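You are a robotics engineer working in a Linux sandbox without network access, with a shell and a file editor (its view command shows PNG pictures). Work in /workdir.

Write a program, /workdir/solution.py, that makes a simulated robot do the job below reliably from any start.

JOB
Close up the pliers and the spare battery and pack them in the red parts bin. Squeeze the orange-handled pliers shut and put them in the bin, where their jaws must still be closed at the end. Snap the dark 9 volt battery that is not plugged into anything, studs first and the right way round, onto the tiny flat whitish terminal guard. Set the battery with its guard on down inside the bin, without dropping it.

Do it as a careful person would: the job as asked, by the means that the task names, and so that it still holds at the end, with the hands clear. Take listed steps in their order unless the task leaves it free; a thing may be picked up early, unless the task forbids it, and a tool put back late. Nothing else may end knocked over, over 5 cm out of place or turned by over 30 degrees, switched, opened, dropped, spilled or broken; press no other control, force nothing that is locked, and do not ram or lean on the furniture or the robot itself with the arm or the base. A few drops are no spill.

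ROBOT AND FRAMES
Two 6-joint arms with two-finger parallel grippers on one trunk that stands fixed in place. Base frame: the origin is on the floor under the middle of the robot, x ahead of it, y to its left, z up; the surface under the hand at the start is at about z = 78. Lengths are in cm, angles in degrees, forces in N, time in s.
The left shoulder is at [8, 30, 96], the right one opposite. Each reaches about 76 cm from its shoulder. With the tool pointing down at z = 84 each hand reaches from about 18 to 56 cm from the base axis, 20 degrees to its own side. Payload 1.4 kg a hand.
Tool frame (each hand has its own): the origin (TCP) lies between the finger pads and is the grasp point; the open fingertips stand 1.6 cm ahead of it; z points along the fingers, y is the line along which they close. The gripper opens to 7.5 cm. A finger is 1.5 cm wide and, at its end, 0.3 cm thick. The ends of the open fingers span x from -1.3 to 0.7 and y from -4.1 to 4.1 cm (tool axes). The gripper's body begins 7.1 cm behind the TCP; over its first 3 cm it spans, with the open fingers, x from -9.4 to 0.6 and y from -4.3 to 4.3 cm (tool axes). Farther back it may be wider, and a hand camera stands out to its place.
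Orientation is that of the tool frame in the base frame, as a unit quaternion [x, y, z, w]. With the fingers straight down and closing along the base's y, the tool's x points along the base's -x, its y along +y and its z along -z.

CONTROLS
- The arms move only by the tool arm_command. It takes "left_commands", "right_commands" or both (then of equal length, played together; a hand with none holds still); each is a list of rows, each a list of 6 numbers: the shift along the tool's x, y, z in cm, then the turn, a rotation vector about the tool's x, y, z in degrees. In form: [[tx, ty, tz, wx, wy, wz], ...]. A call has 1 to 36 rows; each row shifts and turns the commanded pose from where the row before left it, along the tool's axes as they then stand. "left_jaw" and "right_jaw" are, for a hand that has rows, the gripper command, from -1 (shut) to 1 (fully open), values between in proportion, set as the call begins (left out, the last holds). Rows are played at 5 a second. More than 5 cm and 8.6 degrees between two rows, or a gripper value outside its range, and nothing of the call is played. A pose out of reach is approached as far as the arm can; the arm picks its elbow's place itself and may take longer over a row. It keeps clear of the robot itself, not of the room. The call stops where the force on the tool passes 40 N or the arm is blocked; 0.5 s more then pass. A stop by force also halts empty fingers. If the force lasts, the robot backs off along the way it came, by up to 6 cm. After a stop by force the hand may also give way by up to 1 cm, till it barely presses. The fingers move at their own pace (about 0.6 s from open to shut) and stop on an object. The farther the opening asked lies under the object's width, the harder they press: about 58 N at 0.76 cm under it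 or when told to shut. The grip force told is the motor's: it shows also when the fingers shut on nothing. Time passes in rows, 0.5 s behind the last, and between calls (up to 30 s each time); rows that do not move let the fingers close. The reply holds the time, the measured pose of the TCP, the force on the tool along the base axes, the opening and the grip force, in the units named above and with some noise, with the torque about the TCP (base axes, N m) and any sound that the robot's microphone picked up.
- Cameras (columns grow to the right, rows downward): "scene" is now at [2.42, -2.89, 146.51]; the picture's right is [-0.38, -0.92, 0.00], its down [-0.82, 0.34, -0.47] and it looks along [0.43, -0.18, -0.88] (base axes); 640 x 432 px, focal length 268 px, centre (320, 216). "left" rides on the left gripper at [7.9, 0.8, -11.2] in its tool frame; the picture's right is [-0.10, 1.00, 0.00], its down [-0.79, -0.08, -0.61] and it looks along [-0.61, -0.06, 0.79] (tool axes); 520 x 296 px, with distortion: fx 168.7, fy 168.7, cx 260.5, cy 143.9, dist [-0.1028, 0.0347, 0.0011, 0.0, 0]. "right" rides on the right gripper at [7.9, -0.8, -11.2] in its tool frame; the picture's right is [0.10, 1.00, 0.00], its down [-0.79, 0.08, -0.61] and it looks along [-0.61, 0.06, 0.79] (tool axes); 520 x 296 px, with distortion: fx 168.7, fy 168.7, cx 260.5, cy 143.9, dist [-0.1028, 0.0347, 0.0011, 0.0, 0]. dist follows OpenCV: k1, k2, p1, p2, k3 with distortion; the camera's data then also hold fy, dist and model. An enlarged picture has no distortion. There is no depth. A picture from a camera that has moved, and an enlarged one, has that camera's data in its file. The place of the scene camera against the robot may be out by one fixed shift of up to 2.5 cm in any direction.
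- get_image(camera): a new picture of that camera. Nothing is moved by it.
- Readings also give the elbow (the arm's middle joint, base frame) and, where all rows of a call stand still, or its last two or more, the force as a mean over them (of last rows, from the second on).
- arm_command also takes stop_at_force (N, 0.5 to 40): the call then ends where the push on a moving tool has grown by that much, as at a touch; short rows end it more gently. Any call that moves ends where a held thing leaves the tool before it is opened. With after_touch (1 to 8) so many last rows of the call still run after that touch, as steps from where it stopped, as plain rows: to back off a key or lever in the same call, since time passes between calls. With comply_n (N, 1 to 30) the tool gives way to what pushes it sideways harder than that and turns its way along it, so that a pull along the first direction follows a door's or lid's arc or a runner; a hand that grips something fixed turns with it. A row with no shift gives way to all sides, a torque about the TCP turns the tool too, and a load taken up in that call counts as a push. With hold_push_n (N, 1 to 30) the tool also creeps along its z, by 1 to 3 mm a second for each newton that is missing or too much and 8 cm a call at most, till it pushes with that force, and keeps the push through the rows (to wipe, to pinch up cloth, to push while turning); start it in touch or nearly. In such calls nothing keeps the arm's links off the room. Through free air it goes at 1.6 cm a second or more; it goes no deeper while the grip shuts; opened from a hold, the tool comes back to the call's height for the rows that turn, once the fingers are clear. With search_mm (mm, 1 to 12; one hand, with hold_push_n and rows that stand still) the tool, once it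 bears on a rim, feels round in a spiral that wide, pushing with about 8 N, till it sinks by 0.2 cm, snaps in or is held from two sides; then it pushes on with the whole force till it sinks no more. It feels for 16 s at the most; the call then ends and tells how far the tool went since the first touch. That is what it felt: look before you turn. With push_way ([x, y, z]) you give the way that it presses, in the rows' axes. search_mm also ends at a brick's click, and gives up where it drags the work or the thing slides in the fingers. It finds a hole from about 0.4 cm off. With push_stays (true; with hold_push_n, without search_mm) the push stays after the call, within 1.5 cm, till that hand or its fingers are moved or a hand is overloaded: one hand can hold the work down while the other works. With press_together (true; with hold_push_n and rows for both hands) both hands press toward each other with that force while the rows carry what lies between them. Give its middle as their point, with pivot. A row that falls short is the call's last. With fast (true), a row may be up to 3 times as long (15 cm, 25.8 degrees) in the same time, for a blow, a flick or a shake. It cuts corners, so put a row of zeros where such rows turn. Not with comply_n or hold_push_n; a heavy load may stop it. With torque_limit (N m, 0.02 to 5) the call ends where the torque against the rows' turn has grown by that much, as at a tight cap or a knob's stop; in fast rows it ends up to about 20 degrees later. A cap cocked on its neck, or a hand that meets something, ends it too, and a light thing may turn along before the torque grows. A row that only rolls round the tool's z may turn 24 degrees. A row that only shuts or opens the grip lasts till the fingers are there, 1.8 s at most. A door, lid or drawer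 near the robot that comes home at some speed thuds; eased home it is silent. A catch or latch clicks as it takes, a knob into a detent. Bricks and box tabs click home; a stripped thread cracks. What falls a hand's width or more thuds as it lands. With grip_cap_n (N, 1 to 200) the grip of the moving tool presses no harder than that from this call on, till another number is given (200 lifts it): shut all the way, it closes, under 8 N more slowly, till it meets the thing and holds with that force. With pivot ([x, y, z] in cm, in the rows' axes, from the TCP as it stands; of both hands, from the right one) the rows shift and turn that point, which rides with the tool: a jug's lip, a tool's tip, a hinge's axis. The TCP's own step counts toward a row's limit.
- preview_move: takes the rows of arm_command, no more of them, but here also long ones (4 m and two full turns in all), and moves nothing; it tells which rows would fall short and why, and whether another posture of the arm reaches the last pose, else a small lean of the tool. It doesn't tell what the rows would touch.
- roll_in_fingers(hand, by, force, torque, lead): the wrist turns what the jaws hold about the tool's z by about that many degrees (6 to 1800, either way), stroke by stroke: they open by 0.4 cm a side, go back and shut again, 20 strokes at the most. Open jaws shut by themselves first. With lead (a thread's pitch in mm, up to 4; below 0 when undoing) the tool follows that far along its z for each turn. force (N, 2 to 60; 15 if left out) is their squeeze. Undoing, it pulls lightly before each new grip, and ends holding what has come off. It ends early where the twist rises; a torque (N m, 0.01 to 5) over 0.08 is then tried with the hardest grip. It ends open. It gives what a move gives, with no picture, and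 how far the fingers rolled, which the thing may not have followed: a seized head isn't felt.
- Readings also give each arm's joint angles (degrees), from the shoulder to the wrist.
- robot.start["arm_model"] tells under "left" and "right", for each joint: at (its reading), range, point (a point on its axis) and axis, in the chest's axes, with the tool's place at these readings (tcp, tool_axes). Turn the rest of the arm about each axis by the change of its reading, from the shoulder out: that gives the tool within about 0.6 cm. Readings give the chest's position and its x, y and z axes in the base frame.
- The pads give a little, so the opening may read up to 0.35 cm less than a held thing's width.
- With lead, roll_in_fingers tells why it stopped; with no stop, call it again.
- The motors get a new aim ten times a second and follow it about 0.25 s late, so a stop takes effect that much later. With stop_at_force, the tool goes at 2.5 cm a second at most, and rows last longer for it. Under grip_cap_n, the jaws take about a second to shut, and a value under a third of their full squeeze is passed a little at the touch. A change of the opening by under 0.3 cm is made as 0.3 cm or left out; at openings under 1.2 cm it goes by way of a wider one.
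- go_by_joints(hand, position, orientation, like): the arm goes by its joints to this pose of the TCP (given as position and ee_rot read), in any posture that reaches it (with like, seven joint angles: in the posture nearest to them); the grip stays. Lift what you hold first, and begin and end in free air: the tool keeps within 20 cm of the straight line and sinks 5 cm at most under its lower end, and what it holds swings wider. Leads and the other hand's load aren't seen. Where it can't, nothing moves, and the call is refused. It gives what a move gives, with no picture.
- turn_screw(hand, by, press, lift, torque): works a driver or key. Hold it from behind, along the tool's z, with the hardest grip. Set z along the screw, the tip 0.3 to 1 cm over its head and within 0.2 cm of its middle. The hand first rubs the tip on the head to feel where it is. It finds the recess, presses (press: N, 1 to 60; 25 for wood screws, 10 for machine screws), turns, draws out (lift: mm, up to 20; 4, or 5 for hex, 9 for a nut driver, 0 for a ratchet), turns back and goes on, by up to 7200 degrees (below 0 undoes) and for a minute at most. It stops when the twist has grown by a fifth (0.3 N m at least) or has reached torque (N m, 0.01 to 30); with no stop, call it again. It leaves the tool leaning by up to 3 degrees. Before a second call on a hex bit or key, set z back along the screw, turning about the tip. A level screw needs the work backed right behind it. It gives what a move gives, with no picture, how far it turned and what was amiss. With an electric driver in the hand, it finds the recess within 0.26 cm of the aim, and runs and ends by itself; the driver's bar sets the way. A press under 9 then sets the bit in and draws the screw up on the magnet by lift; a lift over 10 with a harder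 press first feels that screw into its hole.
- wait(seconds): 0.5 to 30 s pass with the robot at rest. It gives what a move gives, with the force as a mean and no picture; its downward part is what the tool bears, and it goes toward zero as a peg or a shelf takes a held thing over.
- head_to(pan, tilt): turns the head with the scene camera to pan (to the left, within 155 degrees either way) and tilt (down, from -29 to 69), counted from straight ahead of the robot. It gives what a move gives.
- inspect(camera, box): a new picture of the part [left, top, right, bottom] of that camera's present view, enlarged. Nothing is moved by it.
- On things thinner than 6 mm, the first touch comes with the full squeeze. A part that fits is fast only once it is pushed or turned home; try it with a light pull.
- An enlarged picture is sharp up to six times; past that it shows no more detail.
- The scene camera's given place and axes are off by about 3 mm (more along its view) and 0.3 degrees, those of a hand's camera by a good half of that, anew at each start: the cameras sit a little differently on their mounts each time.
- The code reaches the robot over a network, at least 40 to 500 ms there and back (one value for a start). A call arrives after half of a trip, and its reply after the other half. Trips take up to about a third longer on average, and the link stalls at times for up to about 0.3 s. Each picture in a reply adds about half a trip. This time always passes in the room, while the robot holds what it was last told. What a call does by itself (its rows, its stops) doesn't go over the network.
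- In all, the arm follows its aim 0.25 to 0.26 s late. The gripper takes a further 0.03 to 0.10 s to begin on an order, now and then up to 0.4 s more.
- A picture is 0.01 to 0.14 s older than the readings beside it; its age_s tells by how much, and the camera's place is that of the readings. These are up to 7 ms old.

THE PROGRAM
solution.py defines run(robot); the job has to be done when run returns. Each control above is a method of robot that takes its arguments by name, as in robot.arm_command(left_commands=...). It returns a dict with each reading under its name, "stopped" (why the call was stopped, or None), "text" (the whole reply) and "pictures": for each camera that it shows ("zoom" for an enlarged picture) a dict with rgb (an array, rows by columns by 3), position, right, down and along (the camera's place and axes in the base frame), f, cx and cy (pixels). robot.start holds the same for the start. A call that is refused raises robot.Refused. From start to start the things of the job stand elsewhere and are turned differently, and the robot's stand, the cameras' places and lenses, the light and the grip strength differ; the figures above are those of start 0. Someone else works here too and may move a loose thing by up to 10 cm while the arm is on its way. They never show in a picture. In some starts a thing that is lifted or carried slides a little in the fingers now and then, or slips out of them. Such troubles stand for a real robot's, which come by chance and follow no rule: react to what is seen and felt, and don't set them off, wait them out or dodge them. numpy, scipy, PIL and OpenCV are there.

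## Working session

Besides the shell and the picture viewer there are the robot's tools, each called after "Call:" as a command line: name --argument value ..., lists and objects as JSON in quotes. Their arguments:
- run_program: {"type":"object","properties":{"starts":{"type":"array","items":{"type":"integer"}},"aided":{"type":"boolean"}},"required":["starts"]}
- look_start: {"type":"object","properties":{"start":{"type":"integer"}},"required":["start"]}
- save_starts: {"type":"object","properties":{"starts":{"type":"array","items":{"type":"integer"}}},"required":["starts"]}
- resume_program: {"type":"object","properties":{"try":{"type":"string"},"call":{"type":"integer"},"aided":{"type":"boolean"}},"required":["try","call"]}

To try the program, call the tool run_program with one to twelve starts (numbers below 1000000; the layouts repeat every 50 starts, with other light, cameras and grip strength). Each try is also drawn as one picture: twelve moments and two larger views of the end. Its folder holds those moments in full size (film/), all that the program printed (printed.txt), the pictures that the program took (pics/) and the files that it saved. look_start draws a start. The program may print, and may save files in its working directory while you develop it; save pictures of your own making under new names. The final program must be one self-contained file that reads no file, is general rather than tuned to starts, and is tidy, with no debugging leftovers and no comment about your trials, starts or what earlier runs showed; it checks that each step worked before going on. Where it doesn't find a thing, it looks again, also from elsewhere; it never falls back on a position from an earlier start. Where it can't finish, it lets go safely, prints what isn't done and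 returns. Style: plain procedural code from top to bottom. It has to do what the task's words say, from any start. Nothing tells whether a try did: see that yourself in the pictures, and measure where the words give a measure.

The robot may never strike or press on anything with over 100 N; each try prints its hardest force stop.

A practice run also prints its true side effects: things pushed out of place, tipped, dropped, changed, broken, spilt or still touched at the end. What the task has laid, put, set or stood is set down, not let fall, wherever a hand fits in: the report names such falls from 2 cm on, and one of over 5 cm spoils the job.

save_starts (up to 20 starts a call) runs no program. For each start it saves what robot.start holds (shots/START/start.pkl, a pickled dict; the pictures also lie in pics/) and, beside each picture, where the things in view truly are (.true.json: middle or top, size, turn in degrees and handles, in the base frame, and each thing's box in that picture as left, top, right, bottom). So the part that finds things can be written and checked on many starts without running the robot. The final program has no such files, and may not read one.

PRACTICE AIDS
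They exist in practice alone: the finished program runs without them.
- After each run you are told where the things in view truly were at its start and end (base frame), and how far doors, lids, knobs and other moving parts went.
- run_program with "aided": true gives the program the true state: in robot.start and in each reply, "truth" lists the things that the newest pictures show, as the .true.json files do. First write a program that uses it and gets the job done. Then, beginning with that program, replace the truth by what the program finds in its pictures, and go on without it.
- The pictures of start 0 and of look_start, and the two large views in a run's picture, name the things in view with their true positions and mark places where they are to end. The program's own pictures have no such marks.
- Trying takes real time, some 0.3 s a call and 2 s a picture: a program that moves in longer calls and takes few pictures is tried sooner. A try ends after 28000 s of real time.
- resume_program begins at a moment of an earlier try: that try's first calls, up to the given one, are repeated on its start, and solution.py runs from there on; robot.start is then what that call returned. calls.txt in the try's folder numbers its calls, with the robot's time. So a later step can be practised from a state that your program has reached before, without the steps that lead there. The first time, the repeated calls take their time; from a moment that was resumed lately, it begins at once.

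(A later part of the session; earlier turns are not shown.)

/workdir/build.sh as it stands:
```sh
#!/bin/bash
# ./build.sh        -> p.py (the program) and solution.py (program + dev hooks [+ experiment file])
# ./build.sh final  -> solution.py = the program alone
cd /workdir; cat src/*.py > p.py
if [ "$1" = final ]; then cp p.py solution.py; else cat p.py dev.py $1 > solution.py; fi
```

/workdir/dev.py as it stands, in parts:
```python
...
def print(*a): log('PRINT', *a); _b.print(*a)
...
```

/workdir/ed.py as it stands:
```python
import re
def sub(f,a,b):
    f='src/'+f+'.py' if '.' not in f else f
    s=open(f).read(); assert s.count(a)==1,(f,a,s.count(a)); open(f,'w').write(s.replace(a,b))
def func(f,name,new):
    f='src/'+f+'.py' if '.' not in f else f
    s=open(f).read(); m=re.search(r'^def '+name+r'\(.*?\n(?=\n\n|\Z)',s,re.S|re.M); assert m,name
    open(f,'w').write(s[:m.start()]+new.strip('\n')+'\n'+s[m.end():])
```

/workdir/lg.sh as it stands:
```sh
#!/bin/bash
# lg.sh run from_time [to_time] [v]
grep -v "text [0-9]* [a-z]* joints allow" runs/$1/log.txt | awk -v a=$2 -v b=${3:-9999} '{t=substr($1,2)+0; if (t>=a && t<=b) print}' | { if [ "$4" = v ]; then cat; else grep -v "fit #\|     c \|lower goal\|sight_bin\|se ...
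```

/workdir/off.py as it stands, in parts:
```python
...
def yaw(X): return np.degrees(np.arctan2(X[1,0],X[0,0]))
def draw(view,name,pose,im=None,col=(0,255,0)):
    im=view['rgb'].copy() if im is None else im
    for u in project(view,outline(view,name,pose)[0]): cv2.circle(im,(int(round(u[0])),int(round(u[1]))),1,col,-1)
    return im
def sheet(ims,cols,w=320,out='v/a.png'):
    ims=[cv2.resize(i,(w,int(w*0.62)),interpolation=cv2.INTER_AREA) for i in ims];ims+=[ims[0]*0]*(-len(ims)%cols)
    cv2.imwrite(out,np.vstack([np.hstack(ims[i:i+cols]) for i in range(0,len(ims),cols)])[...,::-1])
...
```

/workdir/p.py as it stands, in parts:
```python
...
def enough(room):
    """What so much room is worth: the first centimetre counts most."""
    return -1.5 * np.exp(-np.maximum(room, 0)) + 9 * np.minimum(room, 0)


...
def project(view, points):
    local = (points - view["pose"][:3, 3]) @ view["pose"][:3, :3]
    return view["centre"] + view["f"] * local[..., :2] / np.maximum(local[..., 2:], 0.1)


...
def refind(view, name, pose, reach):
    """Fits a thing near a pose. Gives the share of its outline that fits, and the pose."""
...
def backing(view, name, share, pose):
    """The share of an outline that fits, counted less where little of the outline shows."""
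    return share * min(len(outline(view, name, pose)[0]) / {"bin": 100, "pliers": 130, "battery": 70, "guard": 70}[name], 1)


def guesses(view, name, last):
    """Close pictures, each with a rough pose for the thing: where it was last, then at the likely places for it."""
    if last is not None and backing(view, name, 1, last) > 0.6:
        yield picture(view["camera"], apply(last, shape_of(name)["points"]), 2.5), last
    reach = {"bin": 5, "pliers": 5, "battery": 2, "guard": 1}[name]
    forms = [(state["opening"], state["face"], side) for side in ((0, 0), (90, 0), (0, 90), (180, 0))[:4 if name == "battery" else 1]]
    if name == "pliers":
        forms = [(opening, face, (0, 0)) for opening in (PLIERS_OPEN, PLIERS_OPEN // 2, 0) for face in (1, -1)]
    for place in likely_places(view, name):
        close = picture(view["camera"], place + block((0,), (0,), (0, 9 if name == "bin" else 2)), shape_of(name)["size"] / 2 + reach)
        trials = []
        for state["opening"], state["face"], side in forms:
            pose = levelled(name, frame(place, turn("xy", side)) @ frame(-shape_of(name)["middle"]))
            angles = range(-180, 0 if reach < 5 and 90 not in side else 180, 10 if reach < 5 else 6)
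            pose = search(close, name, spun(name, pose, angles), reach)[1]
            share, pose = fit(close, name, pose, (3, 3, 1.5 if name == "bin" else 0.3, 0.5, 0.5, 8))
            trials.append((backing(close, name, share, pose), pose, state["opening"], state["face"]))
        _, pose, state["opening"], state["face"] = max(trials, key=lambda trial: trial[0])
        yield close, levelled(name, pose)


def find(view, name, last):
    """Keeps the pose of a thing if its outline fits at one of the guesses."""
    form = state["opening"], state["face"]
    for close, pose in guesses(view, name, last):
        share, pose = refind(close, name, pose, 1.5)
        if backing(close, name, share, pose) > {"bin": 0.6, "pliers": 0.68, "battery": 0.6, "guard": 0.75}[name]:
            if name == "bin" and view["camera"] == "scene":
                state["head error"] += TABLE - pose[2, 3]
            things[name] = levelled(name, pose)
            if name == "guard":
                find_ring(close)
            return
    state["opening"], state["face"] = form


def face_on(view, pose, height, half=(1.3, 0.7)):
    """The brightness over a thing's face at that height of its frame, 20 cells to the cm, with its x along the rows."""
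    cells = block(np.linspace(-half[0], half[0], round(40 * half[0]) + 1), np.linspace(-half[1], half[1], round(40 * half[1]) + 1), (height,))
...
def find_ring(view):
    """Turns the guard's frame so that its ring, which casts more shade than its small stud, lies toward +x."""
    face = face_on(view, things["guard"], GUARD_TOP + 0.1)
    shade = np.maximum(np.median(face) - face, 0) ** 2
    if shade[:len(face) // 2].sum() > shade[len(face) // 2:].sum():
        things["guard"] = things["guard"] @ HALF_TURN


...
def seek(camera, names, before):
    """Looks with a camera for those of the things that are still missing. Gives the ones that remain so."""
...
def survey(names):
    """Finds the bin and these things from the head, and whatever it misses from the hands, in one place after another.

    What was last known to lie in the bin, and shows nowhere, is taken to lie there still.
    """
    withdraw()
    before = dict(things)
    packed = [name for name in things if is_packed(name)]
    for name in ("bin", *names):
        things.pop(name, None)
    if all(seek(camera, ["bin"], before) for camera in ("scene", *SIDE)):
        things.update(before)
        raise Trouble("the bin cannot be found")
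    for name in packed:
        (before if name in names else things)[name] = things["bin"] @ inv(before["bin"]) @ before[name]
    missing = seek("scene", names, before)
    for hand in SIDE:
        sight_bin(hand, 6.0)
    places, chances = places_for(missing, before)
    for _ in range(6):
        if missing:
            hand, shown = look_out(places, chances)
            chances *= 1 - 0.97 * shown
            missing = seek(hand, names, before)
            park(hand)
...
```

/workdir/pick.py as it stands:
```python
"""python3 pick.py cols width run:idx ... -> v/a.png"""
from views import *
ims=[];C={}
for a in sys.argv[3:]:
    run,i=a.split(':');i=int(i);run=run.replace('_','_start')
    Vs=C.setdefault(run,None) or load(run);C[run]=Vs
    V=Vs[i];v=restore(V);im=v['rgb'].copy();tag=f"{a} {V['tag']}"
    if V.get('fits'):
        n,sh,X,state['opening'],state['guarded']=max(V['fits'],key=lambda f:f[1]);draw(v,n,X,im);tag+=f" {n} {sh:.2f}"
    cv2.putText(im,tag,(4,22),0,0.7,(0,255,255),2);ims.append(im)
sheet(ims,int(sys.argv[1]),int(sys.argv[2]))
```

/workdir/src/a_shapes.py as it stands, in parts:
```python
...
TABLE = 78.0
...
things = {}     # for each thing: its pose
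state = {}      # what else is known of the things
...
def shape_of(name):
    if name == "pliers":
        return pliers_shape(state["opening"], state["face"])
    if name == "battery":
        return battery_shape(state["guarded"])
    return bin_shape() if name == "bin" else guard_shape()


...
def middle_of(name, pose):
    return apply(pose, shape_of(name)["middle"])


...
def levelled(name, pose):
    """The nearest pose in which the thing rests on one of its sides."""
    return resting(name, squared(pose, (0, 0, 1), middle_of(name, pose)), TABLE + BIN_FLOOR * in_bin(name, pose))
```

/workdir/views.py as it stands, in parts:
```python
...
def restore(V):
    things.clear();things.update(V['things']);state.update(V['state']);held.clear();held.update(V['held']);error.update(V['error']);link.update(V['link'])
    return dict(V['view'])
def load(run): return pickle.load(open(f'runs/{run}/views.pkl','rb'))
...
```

```bash
cd /workdir && cat views.py && ./lg.sh 031_start4 0 60 v | head -60 && python3 pick.py 1 900 031_4:4
```

```text
"""python3 views.py run cols width [indices]  -> v/a.png with the last fit of each picture drawn"""
from off import *
def restore(V):
    things.clear();things.update(V['things']);state.update(V['state']);held.clear();held.update(V['held']);error.update(V['error']);link.update(V['link'])
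    return dict(V['view'])
def load(run): return pickle.load(open(f'runs/{run}/views.pkl','rb'))
if __name__=='__main__':
    ims=[]
    for run in sys.argv[1].split(','):
      Vs=load(run)
      for i in [int(a) for a in sys.argv[4:]] or range(len(Vs)):
        if i>=len(Vs):continue
        V=Vs[i];v=restore(V);im=v['rgb'].copy();tag=f"{run[-2:]}#{i} {V['tag']}"
        if V.get('fits'):
            n,sh,X,state['opening'],state['guarded']=max(V['fits'],key=lambda f:f[1]);draw(v,n,X,im);tag+=f" {n} {sh:.2f}"
        cv2.putText(im,tag,(4,22),0,0.7,(0,255,255),2);ims.append(im)
    sheet(ims,int(sys.argv[2]),int(sys.argv[3]))
[1] text 2 taken
[1] route -> right to [ 36. -38. 99.] q [-25. -1. 105. 63. 33. -66.] least 6.00 top 99 call 2
[6] route -> left to [36. 38. 99.] q [ 25. -1. 105. 63. -33. 66.] least 6.00 top 99 call 4
[11] find -> bin [ 59.59 -15. 78. ] y-0.5 t0.0 share 0.90 open 30 head -1.04 TRUE [59.6, -13.8, 84.2] y0.0 t0
[11] find -> pliers [ 39.94 -29.81 78. ] y-93.1 t0.0 share 0.87 open 30 head -1.04 TRUE [42.8, -25.1, 78.9] y-108.0 t0 pivot [40.3, -28.8, 78.9] open 30.0
[11] find -> battery [58.14 13.81 82.65] y-90.0 t180.0 share 0.81 open 30 head -1.04 TRUE [58.0, 15.0, 80.3] y-90.0 t0
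[11] find -> guard [46.16 -3.46 78. ] y-13.8 t0.0 share 1.00 open 30 head -1.04 TRUE [46.6, -2.2, 78.3] y-14.0 t0
[11] fit #6 left bin 0.97 moved [ 1.72 -1.9 -0.83] [ 0.47 0.65 -2.45]
[11] fit #6 left bin 0.96 moved [ 0.01 0. -0.01] [ 0.05 -0.02 0.05]
[11] sight_bin -> left True err [0.44 0.03 0.1 ] [-0.53 -0.62 -1.21]
[11] fit #7 right bin 1.00 moved [-0.28 -0.42 0.52] [-1.25 -1.96 0.58]
[11] fit #7 right bin 1.00 moved [ 0. 0. -0.] [ 0. -0. -0.]
[11] sight_bin -> right True err [-0.54 -1.07 -0.19] [ 1.25 1.96 -0.58]
[26] set_gap -> right 5.8: 5.79 force 0.0
[26] route -> right to [ 39.73 -33.77 83.68] q [ -6. 21. 112. 44. -11. 86.] least 2.61 top 99 call 17
[37] sight_bin -> right False err [-0.54 -1.07 -0.19] [ 1.25 1.96 -0.58]
[37] fit #9 right pliers 0.98 moved [-0.04 0.01 0.15] [0.01 0.01 0.36]
[37] fit #9 right pliers 0.58 moved [-0.09 -0.27 0.05] [ 0.01 -0. -2.24]
[37] fit #9 right pliers 0.80 moved [-0.03 -0.1 0.12] [ 0. 0. -0.74]
[37] fit #9 right pliers 0.98 moved [-0. 0.01 0.02] [0.01 0.01 0.03]
[37] look -> right pliers [ 39.94 -29.81 78. ] y-93.1 t0.0 err [-0.35 -1.27 -0.36] [ 1.24 1.94 -0.97] TRUE [42.8, -25.1, 78.9] y-108.0 t0 pivot [40.3, -28.8, 78.9] open 30.0
[40] fit #10 right pliers 0.98 moved [-0.03 0. -0. ] [ 0.01 0. -0. ]
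[40] fit #10 right pliers 0.56 moved [-0.08 -0.26 0.06] [ 0.01 -0. -2.01]
[40] fit #10 right pliers 0.88 moved [-0.02 0.01 0.23] [-0. 0. 0.23]
[40] fit #10 right pliers 0.98 moved [-0. 0. -0.] [0.01 0. 0. ]
[40] look -> right pliers [ 39.91 -29.8 78. ] y-93.1 t0.0 err [-0.35 -1.27 -0.35] [ 1.22 1.93 -0.97] TRUE [42.8, -25.1, 78.9] y-108.0 t0 pivot [40.3, -28.8, 78.9] open 30.0
[40] lower goal [ 39.69 -33.76 79.68]
[42] c [ 39.66 -33.84 81.89] r [-0.1 0.55 -0.13] F [2.8, -0.1, 0.8] gap 5.79 strain [-0.1 0.22 -0.19] 
[44] c [ 39.86 -33.72 81.54] r [-0.28 -0.38 0.27] F [1.6, -0.6, 2.7] gap 5.79 strain [-0.26 0.18 -0.43] 
[45] c [ 39.72 -33.76 80.95] r [0.05 0.08 0.07] F [1.1, -0.6, 1.3] gap 5.79 strain [-0.29 0.19 -0.44] 
[46] c [ 39.66 -33.74 80.7 ] r [0.05 0.08 0.07] F [-0.1, 0.8, 1.8] gap 5.79 strain [-0.26 0.16 -0.49] 
[47] c [ 39.61 -33.68 80.27] r [-0.1 0.24 0.06] F [-4.0, -0.5, 1.0] gap 5.79 strain [-0.17 0.08 -0.35] 
[48] c [ 39.78 -33.8 80.03] r [-0.04 -0.18 -0.08] F [1.6, 0.4, 0.5] gap 5.79 strain [-0.26 0.13 -0.42] 
[50] c [ 39.67 -33.74 79.72] r [-0.05 -0.17 0. ] F [0.0, 0.1, 1.9] gap 5.79 strain [-0.24 0.11 -0.41] 
[50] lower -> right height 0.04 off [-0.02 0.02 0.04] [-0.05 -0.17 0. ] F [0.0, 0.1, 1.9]
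[53] set_gap -> right 0.0: 2.26 force 51.7
[55] set_gap -> right 3.9: 3.86 force 0.1
```

View /workdir/v/a.png

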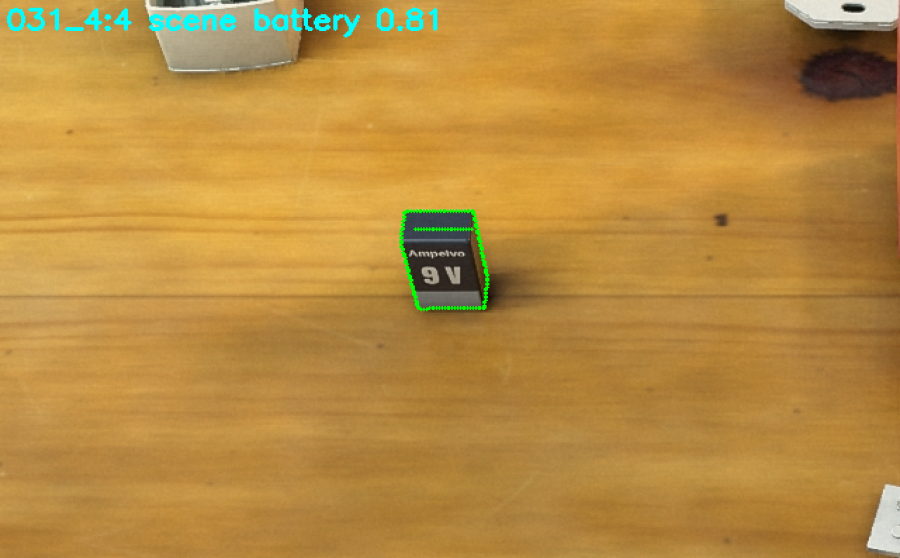

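```bash
cd /workdir && cat off.py && cat > t43.py <<'E'
from views import *
V=load('031_start4')[4];v=restore(V);ims=[]
for n,sh,X,o,g in V['fits']:
    im=v['rgb'].copy();draw(v,n,X,im);c=project(v,middle_of(n,X)).astype(int)
    im=im[max(c[1]-70,0):c[1]+70,c[0]-70:c[0]+70].copy();im=cv2.resize(im,None,fx=3,fy=3);cv2.putText(im,f"{sh:.2f}",(4,22),0,0.7,(0,255,255),2);ims.append(im)
    print(sh,X[:3,3],yaw(X),X[2,2])
sheet(ims,3,420)
E
python3 t43.py
```

```text
"""offline helpers"""
import json,time,pickle,sys
import p
from p import *
np.set_printoptions(precision=1,suppress=True,linewidth=190)
NAMES={'bin':'red parts bin','battery':'spare 9 volt battery','guard':'battery terminal guard'}
def truth_of(T):
    fl=lambda c,y:frame([c[0],c[1],78],turn('z',y))
    W={n:fl(T[k]['centre'],T[k]['yaw']) for n,k in NAMES.items() if k in T}
    if 'pliers handle' in T:W['pliers']=fl(T['pliers handle']['pivot'],T['orange combination pliers']['yaw']+15)
    return W
def truth(s):
    T={}
    for c in ('scene','left','right'):
        for t in json.load(open(f'shots/{s}/pics/000_{c}.true.json'))['things']: T[t['name']]=t
    return truth_of(T)
def reset():
    things.clear();held.clear();state.update({'opening':30,'face':1,'guarded':False,'head error':0.,'troubles':0})
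    for h in SIDE: error[h]=(np.zeros(3),np.eye(3))
def yaw(X): return np.degrees(np.arctan2(X[1,0],X[0,0]))
def draw(view,name,pose,im=None,col=(0,255,0)):
    im=view['rgb'].copy() if im is None else im
    for u in project(view,outline(view,name,pose)[0]): cv2.circle(im,(int(round(u[0])),int(round(u[1]))),1,col,-1)
    return im
def sheet(ims,cols,w=320,out='v/a.png'):
    ims=[cv2.resize(i,(w,int(w*0.62)),interpolation=cv2.INTER_AREA) for i in ims];ims+=[ims[0]*0]*(-len(ims)%cols)
    cv2.imwrite(out,np.vstack([np.hstack(ims[i:i+cols]) for i in range(0,len(ims),cols)])[...,::-1])
class Crop:
    def __init__(s,pics):s.pics=pics
    def inspect(s,camera,box):
        c=s.pics[camera];H,W=c['rgb'].shape[:2];k=min(W/(box[2]-box[0]),2.5)
        M=np.array([[k,0,-k*box[0]],[0,k,-k*box[1]]],float)
        return {'pictures':{'zoom':dict(c,rgb=cv2.warpAffine(c['rgb'],M,(int(k*(box[2]-box[0])),int(k*(box[3]-box[1]))),flags=cv2.INTER_CUBIC),f=c['f']*k,cx=k*(c['cx']-box[0]),cy=k*(c['cy']-box[1]))}}
0.5360824742268041 [57.8 14.1 78. ] -89.01053470962923 0.9999990140232452
0.5699481865284974 [56.9 13.8 78.8] 102.84736454468256 -0.0005662177899973266
0.3673469387755102 [60.3 15.7 79.3] -94.63814362018532 0.0006711758231134398
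0.6994818652849741 [58.1 14.  82.7] -78.6948799769455 -0.9999983734750056
0.8061224489795918 [58.2 13.8 82.5] -89.98538137514915 -0.9999554584591167
```

View /workdir/v/a.png

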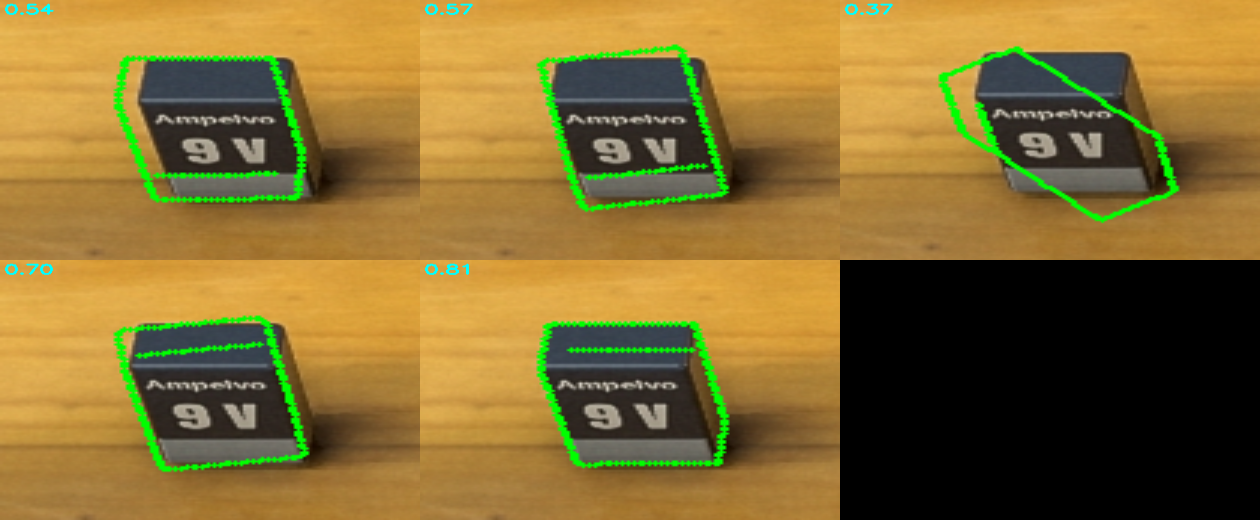

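```bash
cd /workdir && cat > t44.py <<'E'
from views import *
import glob
for d in sorted(glob.glob('runs/029_start*')+glob.glob('runs/031_start*')):
    Vs=load(d[5:])
    for i,V in enumerate(Vs):
        F=V.get('fits',[])
        if len(F)>=4 and all(f[0]=='battery' for f in F) and abs(F[1][2][2,2])<0.3:
            v=restore(V);line=f"{d[5:]}:{i} {V['tag']} tilt {V['T'].get('spare 9 volt battery',{}).get('tilt')}"
            for n,sh,X,o,g in F[:3]:
                s2,X2=refind(v,'battery',levelled('battery',X),1.0)
                line+=f" | {sh:.2f}->{s2:.2f}"
            print(line,flush=True)
E
python3 t44.py
```

```text
029_start0:4 scene tilt 0 | 0.93->0.93 | 0.34->0.32 | 0.44->0.40
029_start0:32 scene tilt 0 | 0.94->0.94 | 0.38->0.49 | 0.45->0.47
029_start0:76 scene tilt 0 | 0.12->0.22 | 0.55->0.55 | 0.39->0.41
029_start0:77 scene tilt 0 | 0.17->0.05 | 0.02->0.10 | 0.18->0.18
029_start0:78 scene tilt 0 | 0.42->0.40 | 0.24->0.27 | 0.36->0.25
029_start0:86 right tilt 0 | 0.94->0.94 | 0.36->0.40 | 0.69->0.69
029_start1:4 scene tilt 0 | 0.84->0.84 | 0.29->0.29 | 0.36->0.36
029_start1:29 scene tilt 0 | 0.93->0.93 | 0.31->0.34 | 0.37->0.35
029_start1:75 scene tilt 0 | 0.17->0.17 | 0.28->0.28 | 0.29->0.29
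029_start1:80 right tilt 0 | 0.00->0.00 | 0.38->0.37 | 0.39->0.42
029_start1:81 right tilt 0 | 0.10->0.10 | 0.15->0.13 | 0.24->0.25
029_start1:84 left tilt 0 | 0.83->0.81 | 0.42->0.46 | 0.60->0.60
029_start12:4 scene tilt 0 | 0.89->0.90 | 0.34->0.34 | 0.38->0.39
029_start12:30 scene tilt 0 | 0.91->0.92 | 0.36->0.36 | 0.36->0.39
029_start12:68 scene tilt 0 | 1.00->1.00 | 0.19->0.24 | 0.32->0.41
029_start12:82 scene tilt 0 | 0.29->0.32 | 0.29->0.29 | 0.29->0.28
029_start12:83 scene tilt 0 | 0.16->0.17 | 0.31->0.31 | 0.46->0.46
029_start12:88 left tilt 0 | 0.63->0.63 | 0.30->0.39 | 0.66->0.66
029_start14:4 scene tilt 0 | 0.92->0.92 | 0.39->0.47 | 0.41->0.42
029_start14:33 scene tilt 0 | 0.86->0.88 | 0.47->0.47 | 0.44->0.44
029_start14:88 scene tilt 0 | 0.02->0.00 | 0.00->0.05 | 0.16->0.14
029_start14:89 scene tilt 0 | 0.21->0.03 | 0.35->0.35 | 0.17->0.16
029_start14:95 right tilt 0 | 0.77->0.78 | 0.28->0.37 | 0.40->0.49
029_start22:4 scene tilt 0 | 0.93->0.93 | 0.34->0.44 | 0.44->0.43
029_start22:32 scene tilt 0 | 0.92->0.93 | 0.35->0.37 | 0.41->0.41
029_start22:92 scene tilt 0 | 0.21->0.22 | 0.33->0.33 | 0.34->0.34
029_start22:93 scene tilt 0 | 0.20->0.25 | 0.32->0.32 | 0.38->0.30
029_start22:94 scene tilt 0 | 0.14->0.14 | 0.20->0.20 | 0.19->0.19
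029_start22:101 right tilt 0 | 0.81->0.79 | 0.49->0.42 | 0.42->0.56
029_start31:4 scene tilt 0 | 0.81->0.91 | 0.50->0.51 | 0.45->0.46
029_start31:30 scene tilt 0 | 1.00->1.00 | 0.56->0.56 | 0.50->0.56
029_start31:60 scene tilt 90 | 0.38->0.45 | 0.56->0.85 | 0.24->0.58
029_start31:61 scene tilt 90 | 0.44->0.45 | 0.89->0.91 | 0.50->0.73
029_start31:111 scene tilt 0 | 0.16->0.15 | 0.28->0.28 | 0.29->0.29
029_start31:112 scene tilt 0 | 0.22->0.23 | 0.40->0.41 | 0.20->0.20
029_start31:113 scene tilt 0 | 0.26->0.26 | 0.54->0.53 | 0.47->0.48
029_start31:121 right tilt 0 | 0.72->0.73 | 0.30->0.29 | 0.59->0.60
029_start5:4 scene tilt 0 | 0.82->0.82 | 0.52->0.52 | 0.58->0.61
029_start5:37 scene tilt 0 | 0.84->0.85 | 0.51->0.51 | 0.46->0.45
029_start5:79 scene tilt 0 | 0.28->0.42 | 0.00->0.00 | 0.00->0.00
029_start5:80 scene tilt 0 | 0.19->0.22 | 0.18->0.35 | 0.27->0.32
029_start5:81 scene tilt 0 | 0.18->0.31 | 0.63->0.63 | 0.55->0.57
029_start8:4 scene tilt 0 | 0.93->0.93 | 0.36->0.39 | 0.43->0.44
029_start8:15 scene tilt 0 | 0.93->0.92 | 0.34->0.39 | 0.42->0.43
029_start8:39 scene tilt 0 | 0.92->0.92 | 0.34->0.37 | 0.40->0.40
029_start8:85 scene tilt 0 | 0.21->0.28 | 0.32->0.32 | 0.32->0.32
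029_start8:86 scene tilt 0 | 0.05->0.03 | 0.20->0.28 | 0.17->0.29
029_start8:87 scene tilt 0 | 0.11->0.17 | 0.33->0.33 | 0.31->0.31
029_start8:94 right tilt 0 | 0.68->0.75 | 0.47->0.46 | 0.54->0.58
029_start8:117 scene tilt 0 | 0.22->0.27 | 0.32->0.32 | 0.32->0.32
029_start8:118 scene tilt 0 | 0.03->0.03 | 0.01->0.07 | 0.16->0.23
029_start8:119 scene tilt 0 | 0.56->0.65 | 0.53->0.53 | 0.60->0.63
029_start8:125 right tilt 0 | 0.51->0.59 | 0.37->0.42 | 0.42->0.46
029_start8:126 right tilt 0 | 0.24->0.28 | 0.46->0.40 | 0.33->0.33
029_start8:127 right tilt 0 | 0.26->0.17 | 0.26->0.33 | 0.50->0.53
029_start8:128 right tilt 0 | 0.20->0.17 | 0.30->0.31 | 0.19->0.19
029_start8:134 right tilt 0 | 0.80->0.79 | 0.35->0.34 | 0.75->0.69
031_start10:4 scene tilt 0 | 0.92->0.92 | 0.35->0.45 | 0.40->0.40
031_start10:92 scene tilt 0 | 0.20->0.19 | 0.31->0.31 | 0.33->0.33
031_start10:93 scene tilt 0 | 0.16->0.20 | 0.54->0.53 | 0.49->0.50
031_start10:94 scene tilt 0 | 0.31->0.01 | 0.19->0.21 | 0.23->0.22
031_start11:4 scene tilt 0 | 0.92->0.92 | 0.51->0.49 | 0.61->0.63
031_start11:172 scene tilt 0 | 0.18->0.21 | 0.35->0.35 | 0.27->0.32
031_start11:173 scene tilt 0 | 0.01->0.04 | 0.25->0.10 | 0.11->0.11
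031_start11:174 scene tilt 0 | 0.38->0.42 | 0.35->0.36 | 0.47->0.52
031_start13:4 scene tilt 0 | 0.91->0.91 | 0.39->0.48 | 0.42->0.41
031_start13:101 scene tilt 0 | 0.21->0.22 | 0.45->0.47 | 0.43->0.44
031_start13:102 scene tilt 0 | 0.13->0.25 | 0.34->0.34 | 0.32->0.38
031_start13:103 scene tilt 0 | 0.21->0.25 | 0.32->0.32 | 0.36->0.46
031_start15:4 scene tilt 0 | 0.93->0.93 | 0.34->0.43 | 0.42->0.38
031_start16:4 scene tilt 0 | 0.91->0.93 | 0.26->0.43 | 0.39->0.35
031_start16:131 scene tilt 0 | 0.57->0.57 | 0.59->0.59 | 0.50->0.49
031_start16:132 scene tilt 0 | 0.04->0.01 | 0.06->0.11 | 0.19->0.13
031_start16:133 scene tilt 0 | 0.40->0.38 | 0.23->0.27 | 0.34->0.35
031_start17:4 scene tilt 0 | 0.93->0.93 | 0.39->0.38 | 0.42->0.43
031_start17:91 scene tilt 0 | 0.98->0.98 | 0.26->0.26 | 0.31->0.32
031_start17:107 scene tilt 0 | 0.23->0.23 | 0.34->0.35 | 0.41->0.41
031_start17:108 scene tilt 0 | 0.25->0.27 | 0.58->0.59 | 0.47->0.48
031_start17:109 scene tilt 0 | 0.20->0.22 | 0.26->0.27 | 0.22->0.22
031_start18:4 scene tilt 0 | 0.93->0.93 | 0.39->0.46 | 0.41->0.41
031_start18:88 scene tilt 0 | 0.25->0.30 | 0.35->0.35 | 0.35->0.35
031_start18:89 scene tilt 0 | 0.20->0.25 | 0.33->0.33 | 0.26->0.26
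031_start18:90 scene tilt 0 | 0.03->0.03 | 0.14->0.08 | 0.11->0.06
031_start2:4 scene tilt 0 | 0.93->0.93 | 0.38->0.38 | 0.42->0.42
031_start2:241 scene tilt 0 | 0.13->0.28 | 0.49->0.49 | 0.47->0.50
031_start2:242 scene tilt 0 | 0.24->0.24 | 0.33->0.33 | 0.37->0.39
031_start2:243 scene tilt 0 | 0.19->0.19 | 0.25->0.25 | 0.27->0.27
031_start3:4 scene tilt 0 | 0.89->0.88 | 0.58->0.61 | 0.53->0.54
031_start3:96 scene tilt 0 | 0.23->0.05 | 0.32->0.32 | 0.32->0.32
031_start3:97 scene tilt 0 | 0.19->0.20 | 0.64->0.64 | 0.50->0.35
031_start4:4 scene tilt 0 | 0.54->0.92 | 0.57->0.53 | 0.37->0.38
031_start7:4 scene tilt 0 | 0.93->0.93 | 0.36->0.40 | 0.37->0.43
031_start7:70 scene tilt 0 | 0.15->0.25 | 0.29->0.29 | 0.29->0.29
031_start9:4 scene tilt 0 | 0.93->0.93 | 0.46->0.46 | 0.43->0.44
031_start9:80 scene tilt 0 | 0.20->0.20 | 0.32->0.32 | 0.34->0.34
031_start9:81 scene tilt 0 | 0.13->0.13 | 0.51->0.56 | 0.42->0.41
031_start9:82 scene tilt 0 | 0.28->0.53 | 0.62->0.62 | 0.59->0.59
```

```bash
cd /workdir && python3 pick.py 3 500 029_5:81 031_3:97 031_9:82 029_8:119 031_16:131 031_17:108 029_12:88 029_8:125 029_8:134
```

```text
(no output)
```

View /workdir/v/a.png

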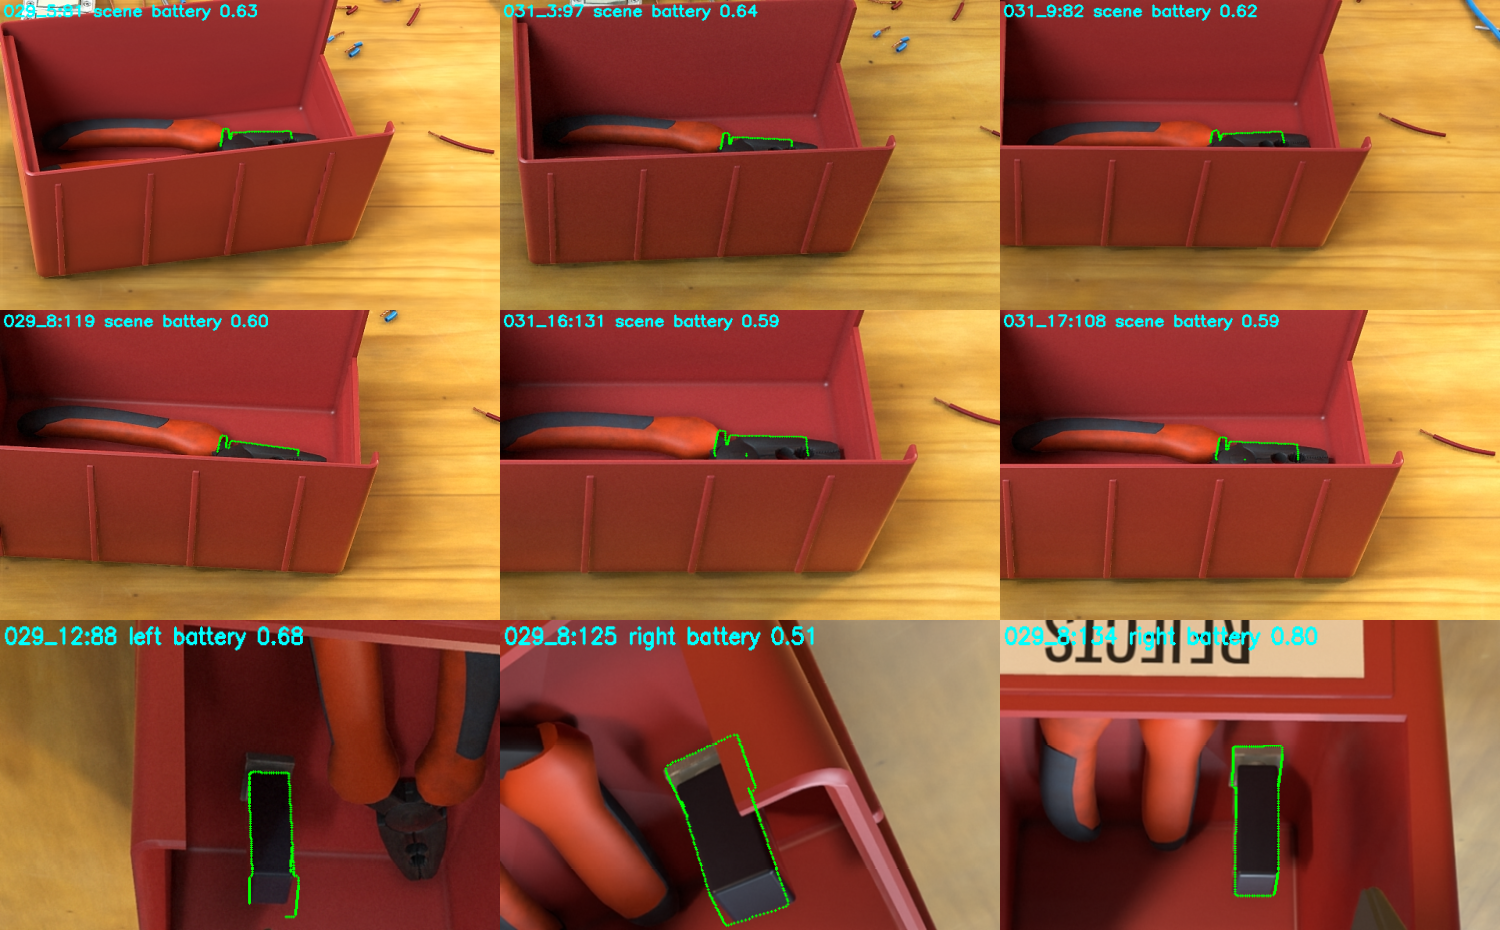

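```bash
cd /workdir && cat > t45.py <<'E'
from views import *
ims=[]
for r in ('031_start4','031_start3','031_start10','031_start16'):
    V=load(r)[0];ims.append(V['view']['rgb'])
sheet(ims,2,800)
print([t['name'] for t in json.load(open('shots/4/pics/000_scene.true.json'))['things']])
E
python3 t45.py
```

```text
['pliers handle', 'orange combination pliers', 'battery terminal guard', 'spare 9 volt battery', 'red parts bin', 'cream surface socket', 'tall blue housing', 'light blue cable', 'clear-handled screwdriver', 'white cable']
```

View /workdir/v/a.png

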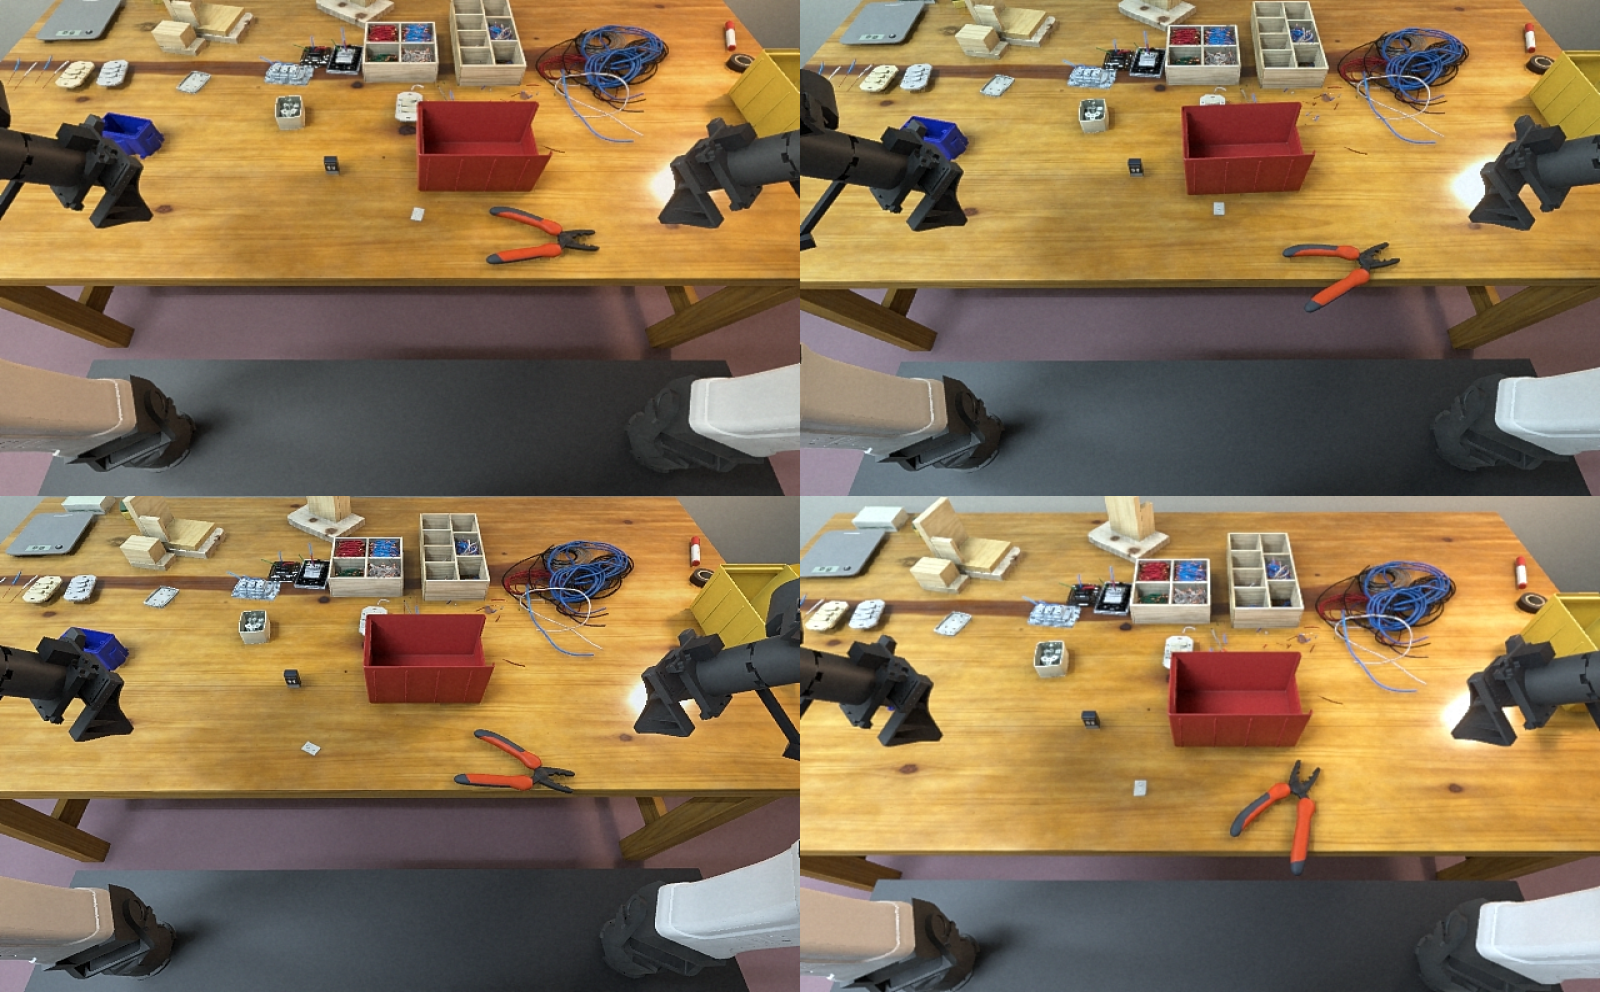

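```bash
cd /workdir && cp -r src bak/src_c6 && cat > e8.py <<'E'
import sys; sys.path.insert(0,'/workdir')
from ed import *
sub('c_sight','''for side in ((0, 0), (90, 0), (0, 90), (180, 0))[:4 if name == "battery" else 1]]''','''for side in ((0, 0), (90, 0), (0, 90))[:3 if name == "battery" else 1]]''')
sub('c_sight','''            trials.append((backing(close, name, share, pose), pose, state["opening"], state["face"]))
''','''            if name == "battery":
                share, pose = refind(close, name, levelled(name, pose), 1)
            trials.append((backing(close, name, share, pose) - 0.1 * any(side), pose, state["opening"], state["face"]))
''')
func('c_sight','find','''
def find(view, name, last):
    """Keeps the pose of a thing at which its outline fits best, of all the guesses, if that is good enough."""
    best = {"bin": 0.6, "pliers": 0.68, "battery": 0.6, "guard": 0.75}[name], None, None, state["opening"], state["face"]
    for close, pose in guesses(view, name, last):
        share, pose = refind(close, name, pose, 1.5)
        best = max(best, (backing(close, name, share, pose), close, pose, state["opening"], state["face"]), key=lambda trial: trial[0])
        if best[0] > 0.8:
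            break
    _, close, pose, state["opening"], state["face"] = best
    if close:
        if name == "bin" and view["camera"] == "scene":
            state["head error"] += TABLE - pose[2, 3]
        things[name] = levelled(name, pose)
        if name == "guard":
            find_ring(close)
''')
sub('e_look','''    missing = seek("scene", names, before)
''','''    missing = seek("scene", names, before) if state["troubles"] % 4 < 3 else names
''')
sub('e_look','''    What was last known to lie in the bin, and shows nowhere, is taken to lie there still.
''','''    After repeated trouble the hands look for all of them, from nearer by. What was last known to lie in the bin, and
    shows nowhere, is taken to lie there still.
''')
E
python3 e8.py && ./build.sh && ./lg.sh 031_start4 55 200 | head -80
```

```text
[61] look -> right pliers [ 39.97 -29.51 78. ] y-95.8 t0.0 err [-0.35 -1.27 -0.39] [ 1.22 1.93 -0.97] TRUE [42.0, -24.3, 78.9] y-95.0 t0 pivot [40.3, -28.4, 78.9] open -0.0
[61] choose -> pliers right width 6.5 grip z [ 0.17 0. -0.98] goal [ 61.24 -19.38 78.73] y-88.2 t13.5 final True
[66] route -> right to [ 40.5 -25.28 83.77] q [ 8. 23. 109. 49. -11. 103.] least 2.29 top 87 call 44
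[70] look -> right pliers [ 40.32 -29.33 78. ] y-95.5 t0.0 err [-0.08 -1.54 -0.24] [ 0.37 0.99 -0.06] TRUE [42.0, -24.3, 78.9] y-95.0 t0 pivot [40.3, -28.4, 78.9] open -0.0
[76] look -> right pliers [ 40.35 -29.24 78. ] y-95.3 t0.0 err [-0.08 -1.53 -0.3 ] [ 0.27 0.98 -0.06] TRUE [42.0, -24.3, 78.9] y-95.0 t0 pivot [40.3, -28.4, 78.9] open -0.0
[87] lower -> right height -0.09 off [ 0.05 0.03 -0.09] [ 0.15 -0.14 -0.14] F [1.1, 0.0, 2.1]
[96] check_grip -> slid 1.03 gap 6.46 in tool [-3.65 0.18 2.45] now [ 40.53 -29.14 81.84] y-91.1 t1.1 TRUE [41.9, -24.0, 82.8] y-91.0 t0 pivot [40.6, -28.3, 82.8] open -0.0
[96] choose -> pliers right width 6.46 grip z [ 0.16 -0.02 -0.99] goal [ 61.66 -19.47 78.65] y-83.6 t14.9 final True
[96] route -> right to [ 60.94 -15.72 84.83] q [ 13. 63. 38. 65. -6. 102.] least 0.21 top 98 call 68
[106] check_grip -> slid 0.26 gap 6.46 in tool [-3.63 0.16 2.41] now [ 61.71 -21.67 89.67] y-77.0 t20.1 TRUE [61.8, -17.1, 90.2] y-76.0 t18 pivot [61.7, -21.5, 90.3] open -0.0
[106] route -> right to [ 60.94 -15.72 84.83] q [ 12. 63. 38. 66. -5. 101.] least 0.22 top 107 call 74
[177] check_grip -> slid 4.87 gap 6.42 in tool [-5.38 0.27 2.63] now [ 61.75 -21.25 82.64] y-85.7 t15.6 TRUE [62.4, -15.8, 83.4] y-87.0 t25 pivot [61.3, -19.9, 84.9] open -0.0
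[177] choose -> pliers right width 6.42 grip z [-0.12 0.01 -0.99] goal [ 61.47 -19.33 78.67] y-86.0 t11.6 final True
[177] route -> right to [ 60.73 -14.42 86.03] q [ 10. 62. 41. 63. 8. 101.] least 0.41 top 96 call 131
[191] check_grip -> slid 3.03 gap 6.32 in tool [-5.75 0.32 2.08] now [ 62.17 -21.84 90.63] y-77.6 t31.2 TRUE [61.6, -16.4, 90.6] y-82.0 t41 pivot [61.0, -20.3, 92.6] open -0.0
[191] choose -> pliers right width 6.32 grip z [-0.34 0.03 -0.94] goal [ 60.97 -19.7 79.46] y-88.1 t8.8 final True
[191] route -> right to [ 60.51 -14.74 87.03] q [ 7. 64. 36. 68. 16. 101.] least 0.15 top 97 call 140
[197] check_grip -> slid 0.36 gap 6.32 in tool [-6.05 0.3 2.08] now [ 61.33 -22.13 87.38] y-86.6 t13.5 TRUE [62.0, -16.7, 89.0] y-89.0 t24 pivot [60.8, -20.8, 90.3] open -0.0
[197] route -> right to [ 60.51 -14.74 87.03] q [ 7. 64. 36. 68. 16. 101.] least 0.03 top 98 call 143
```

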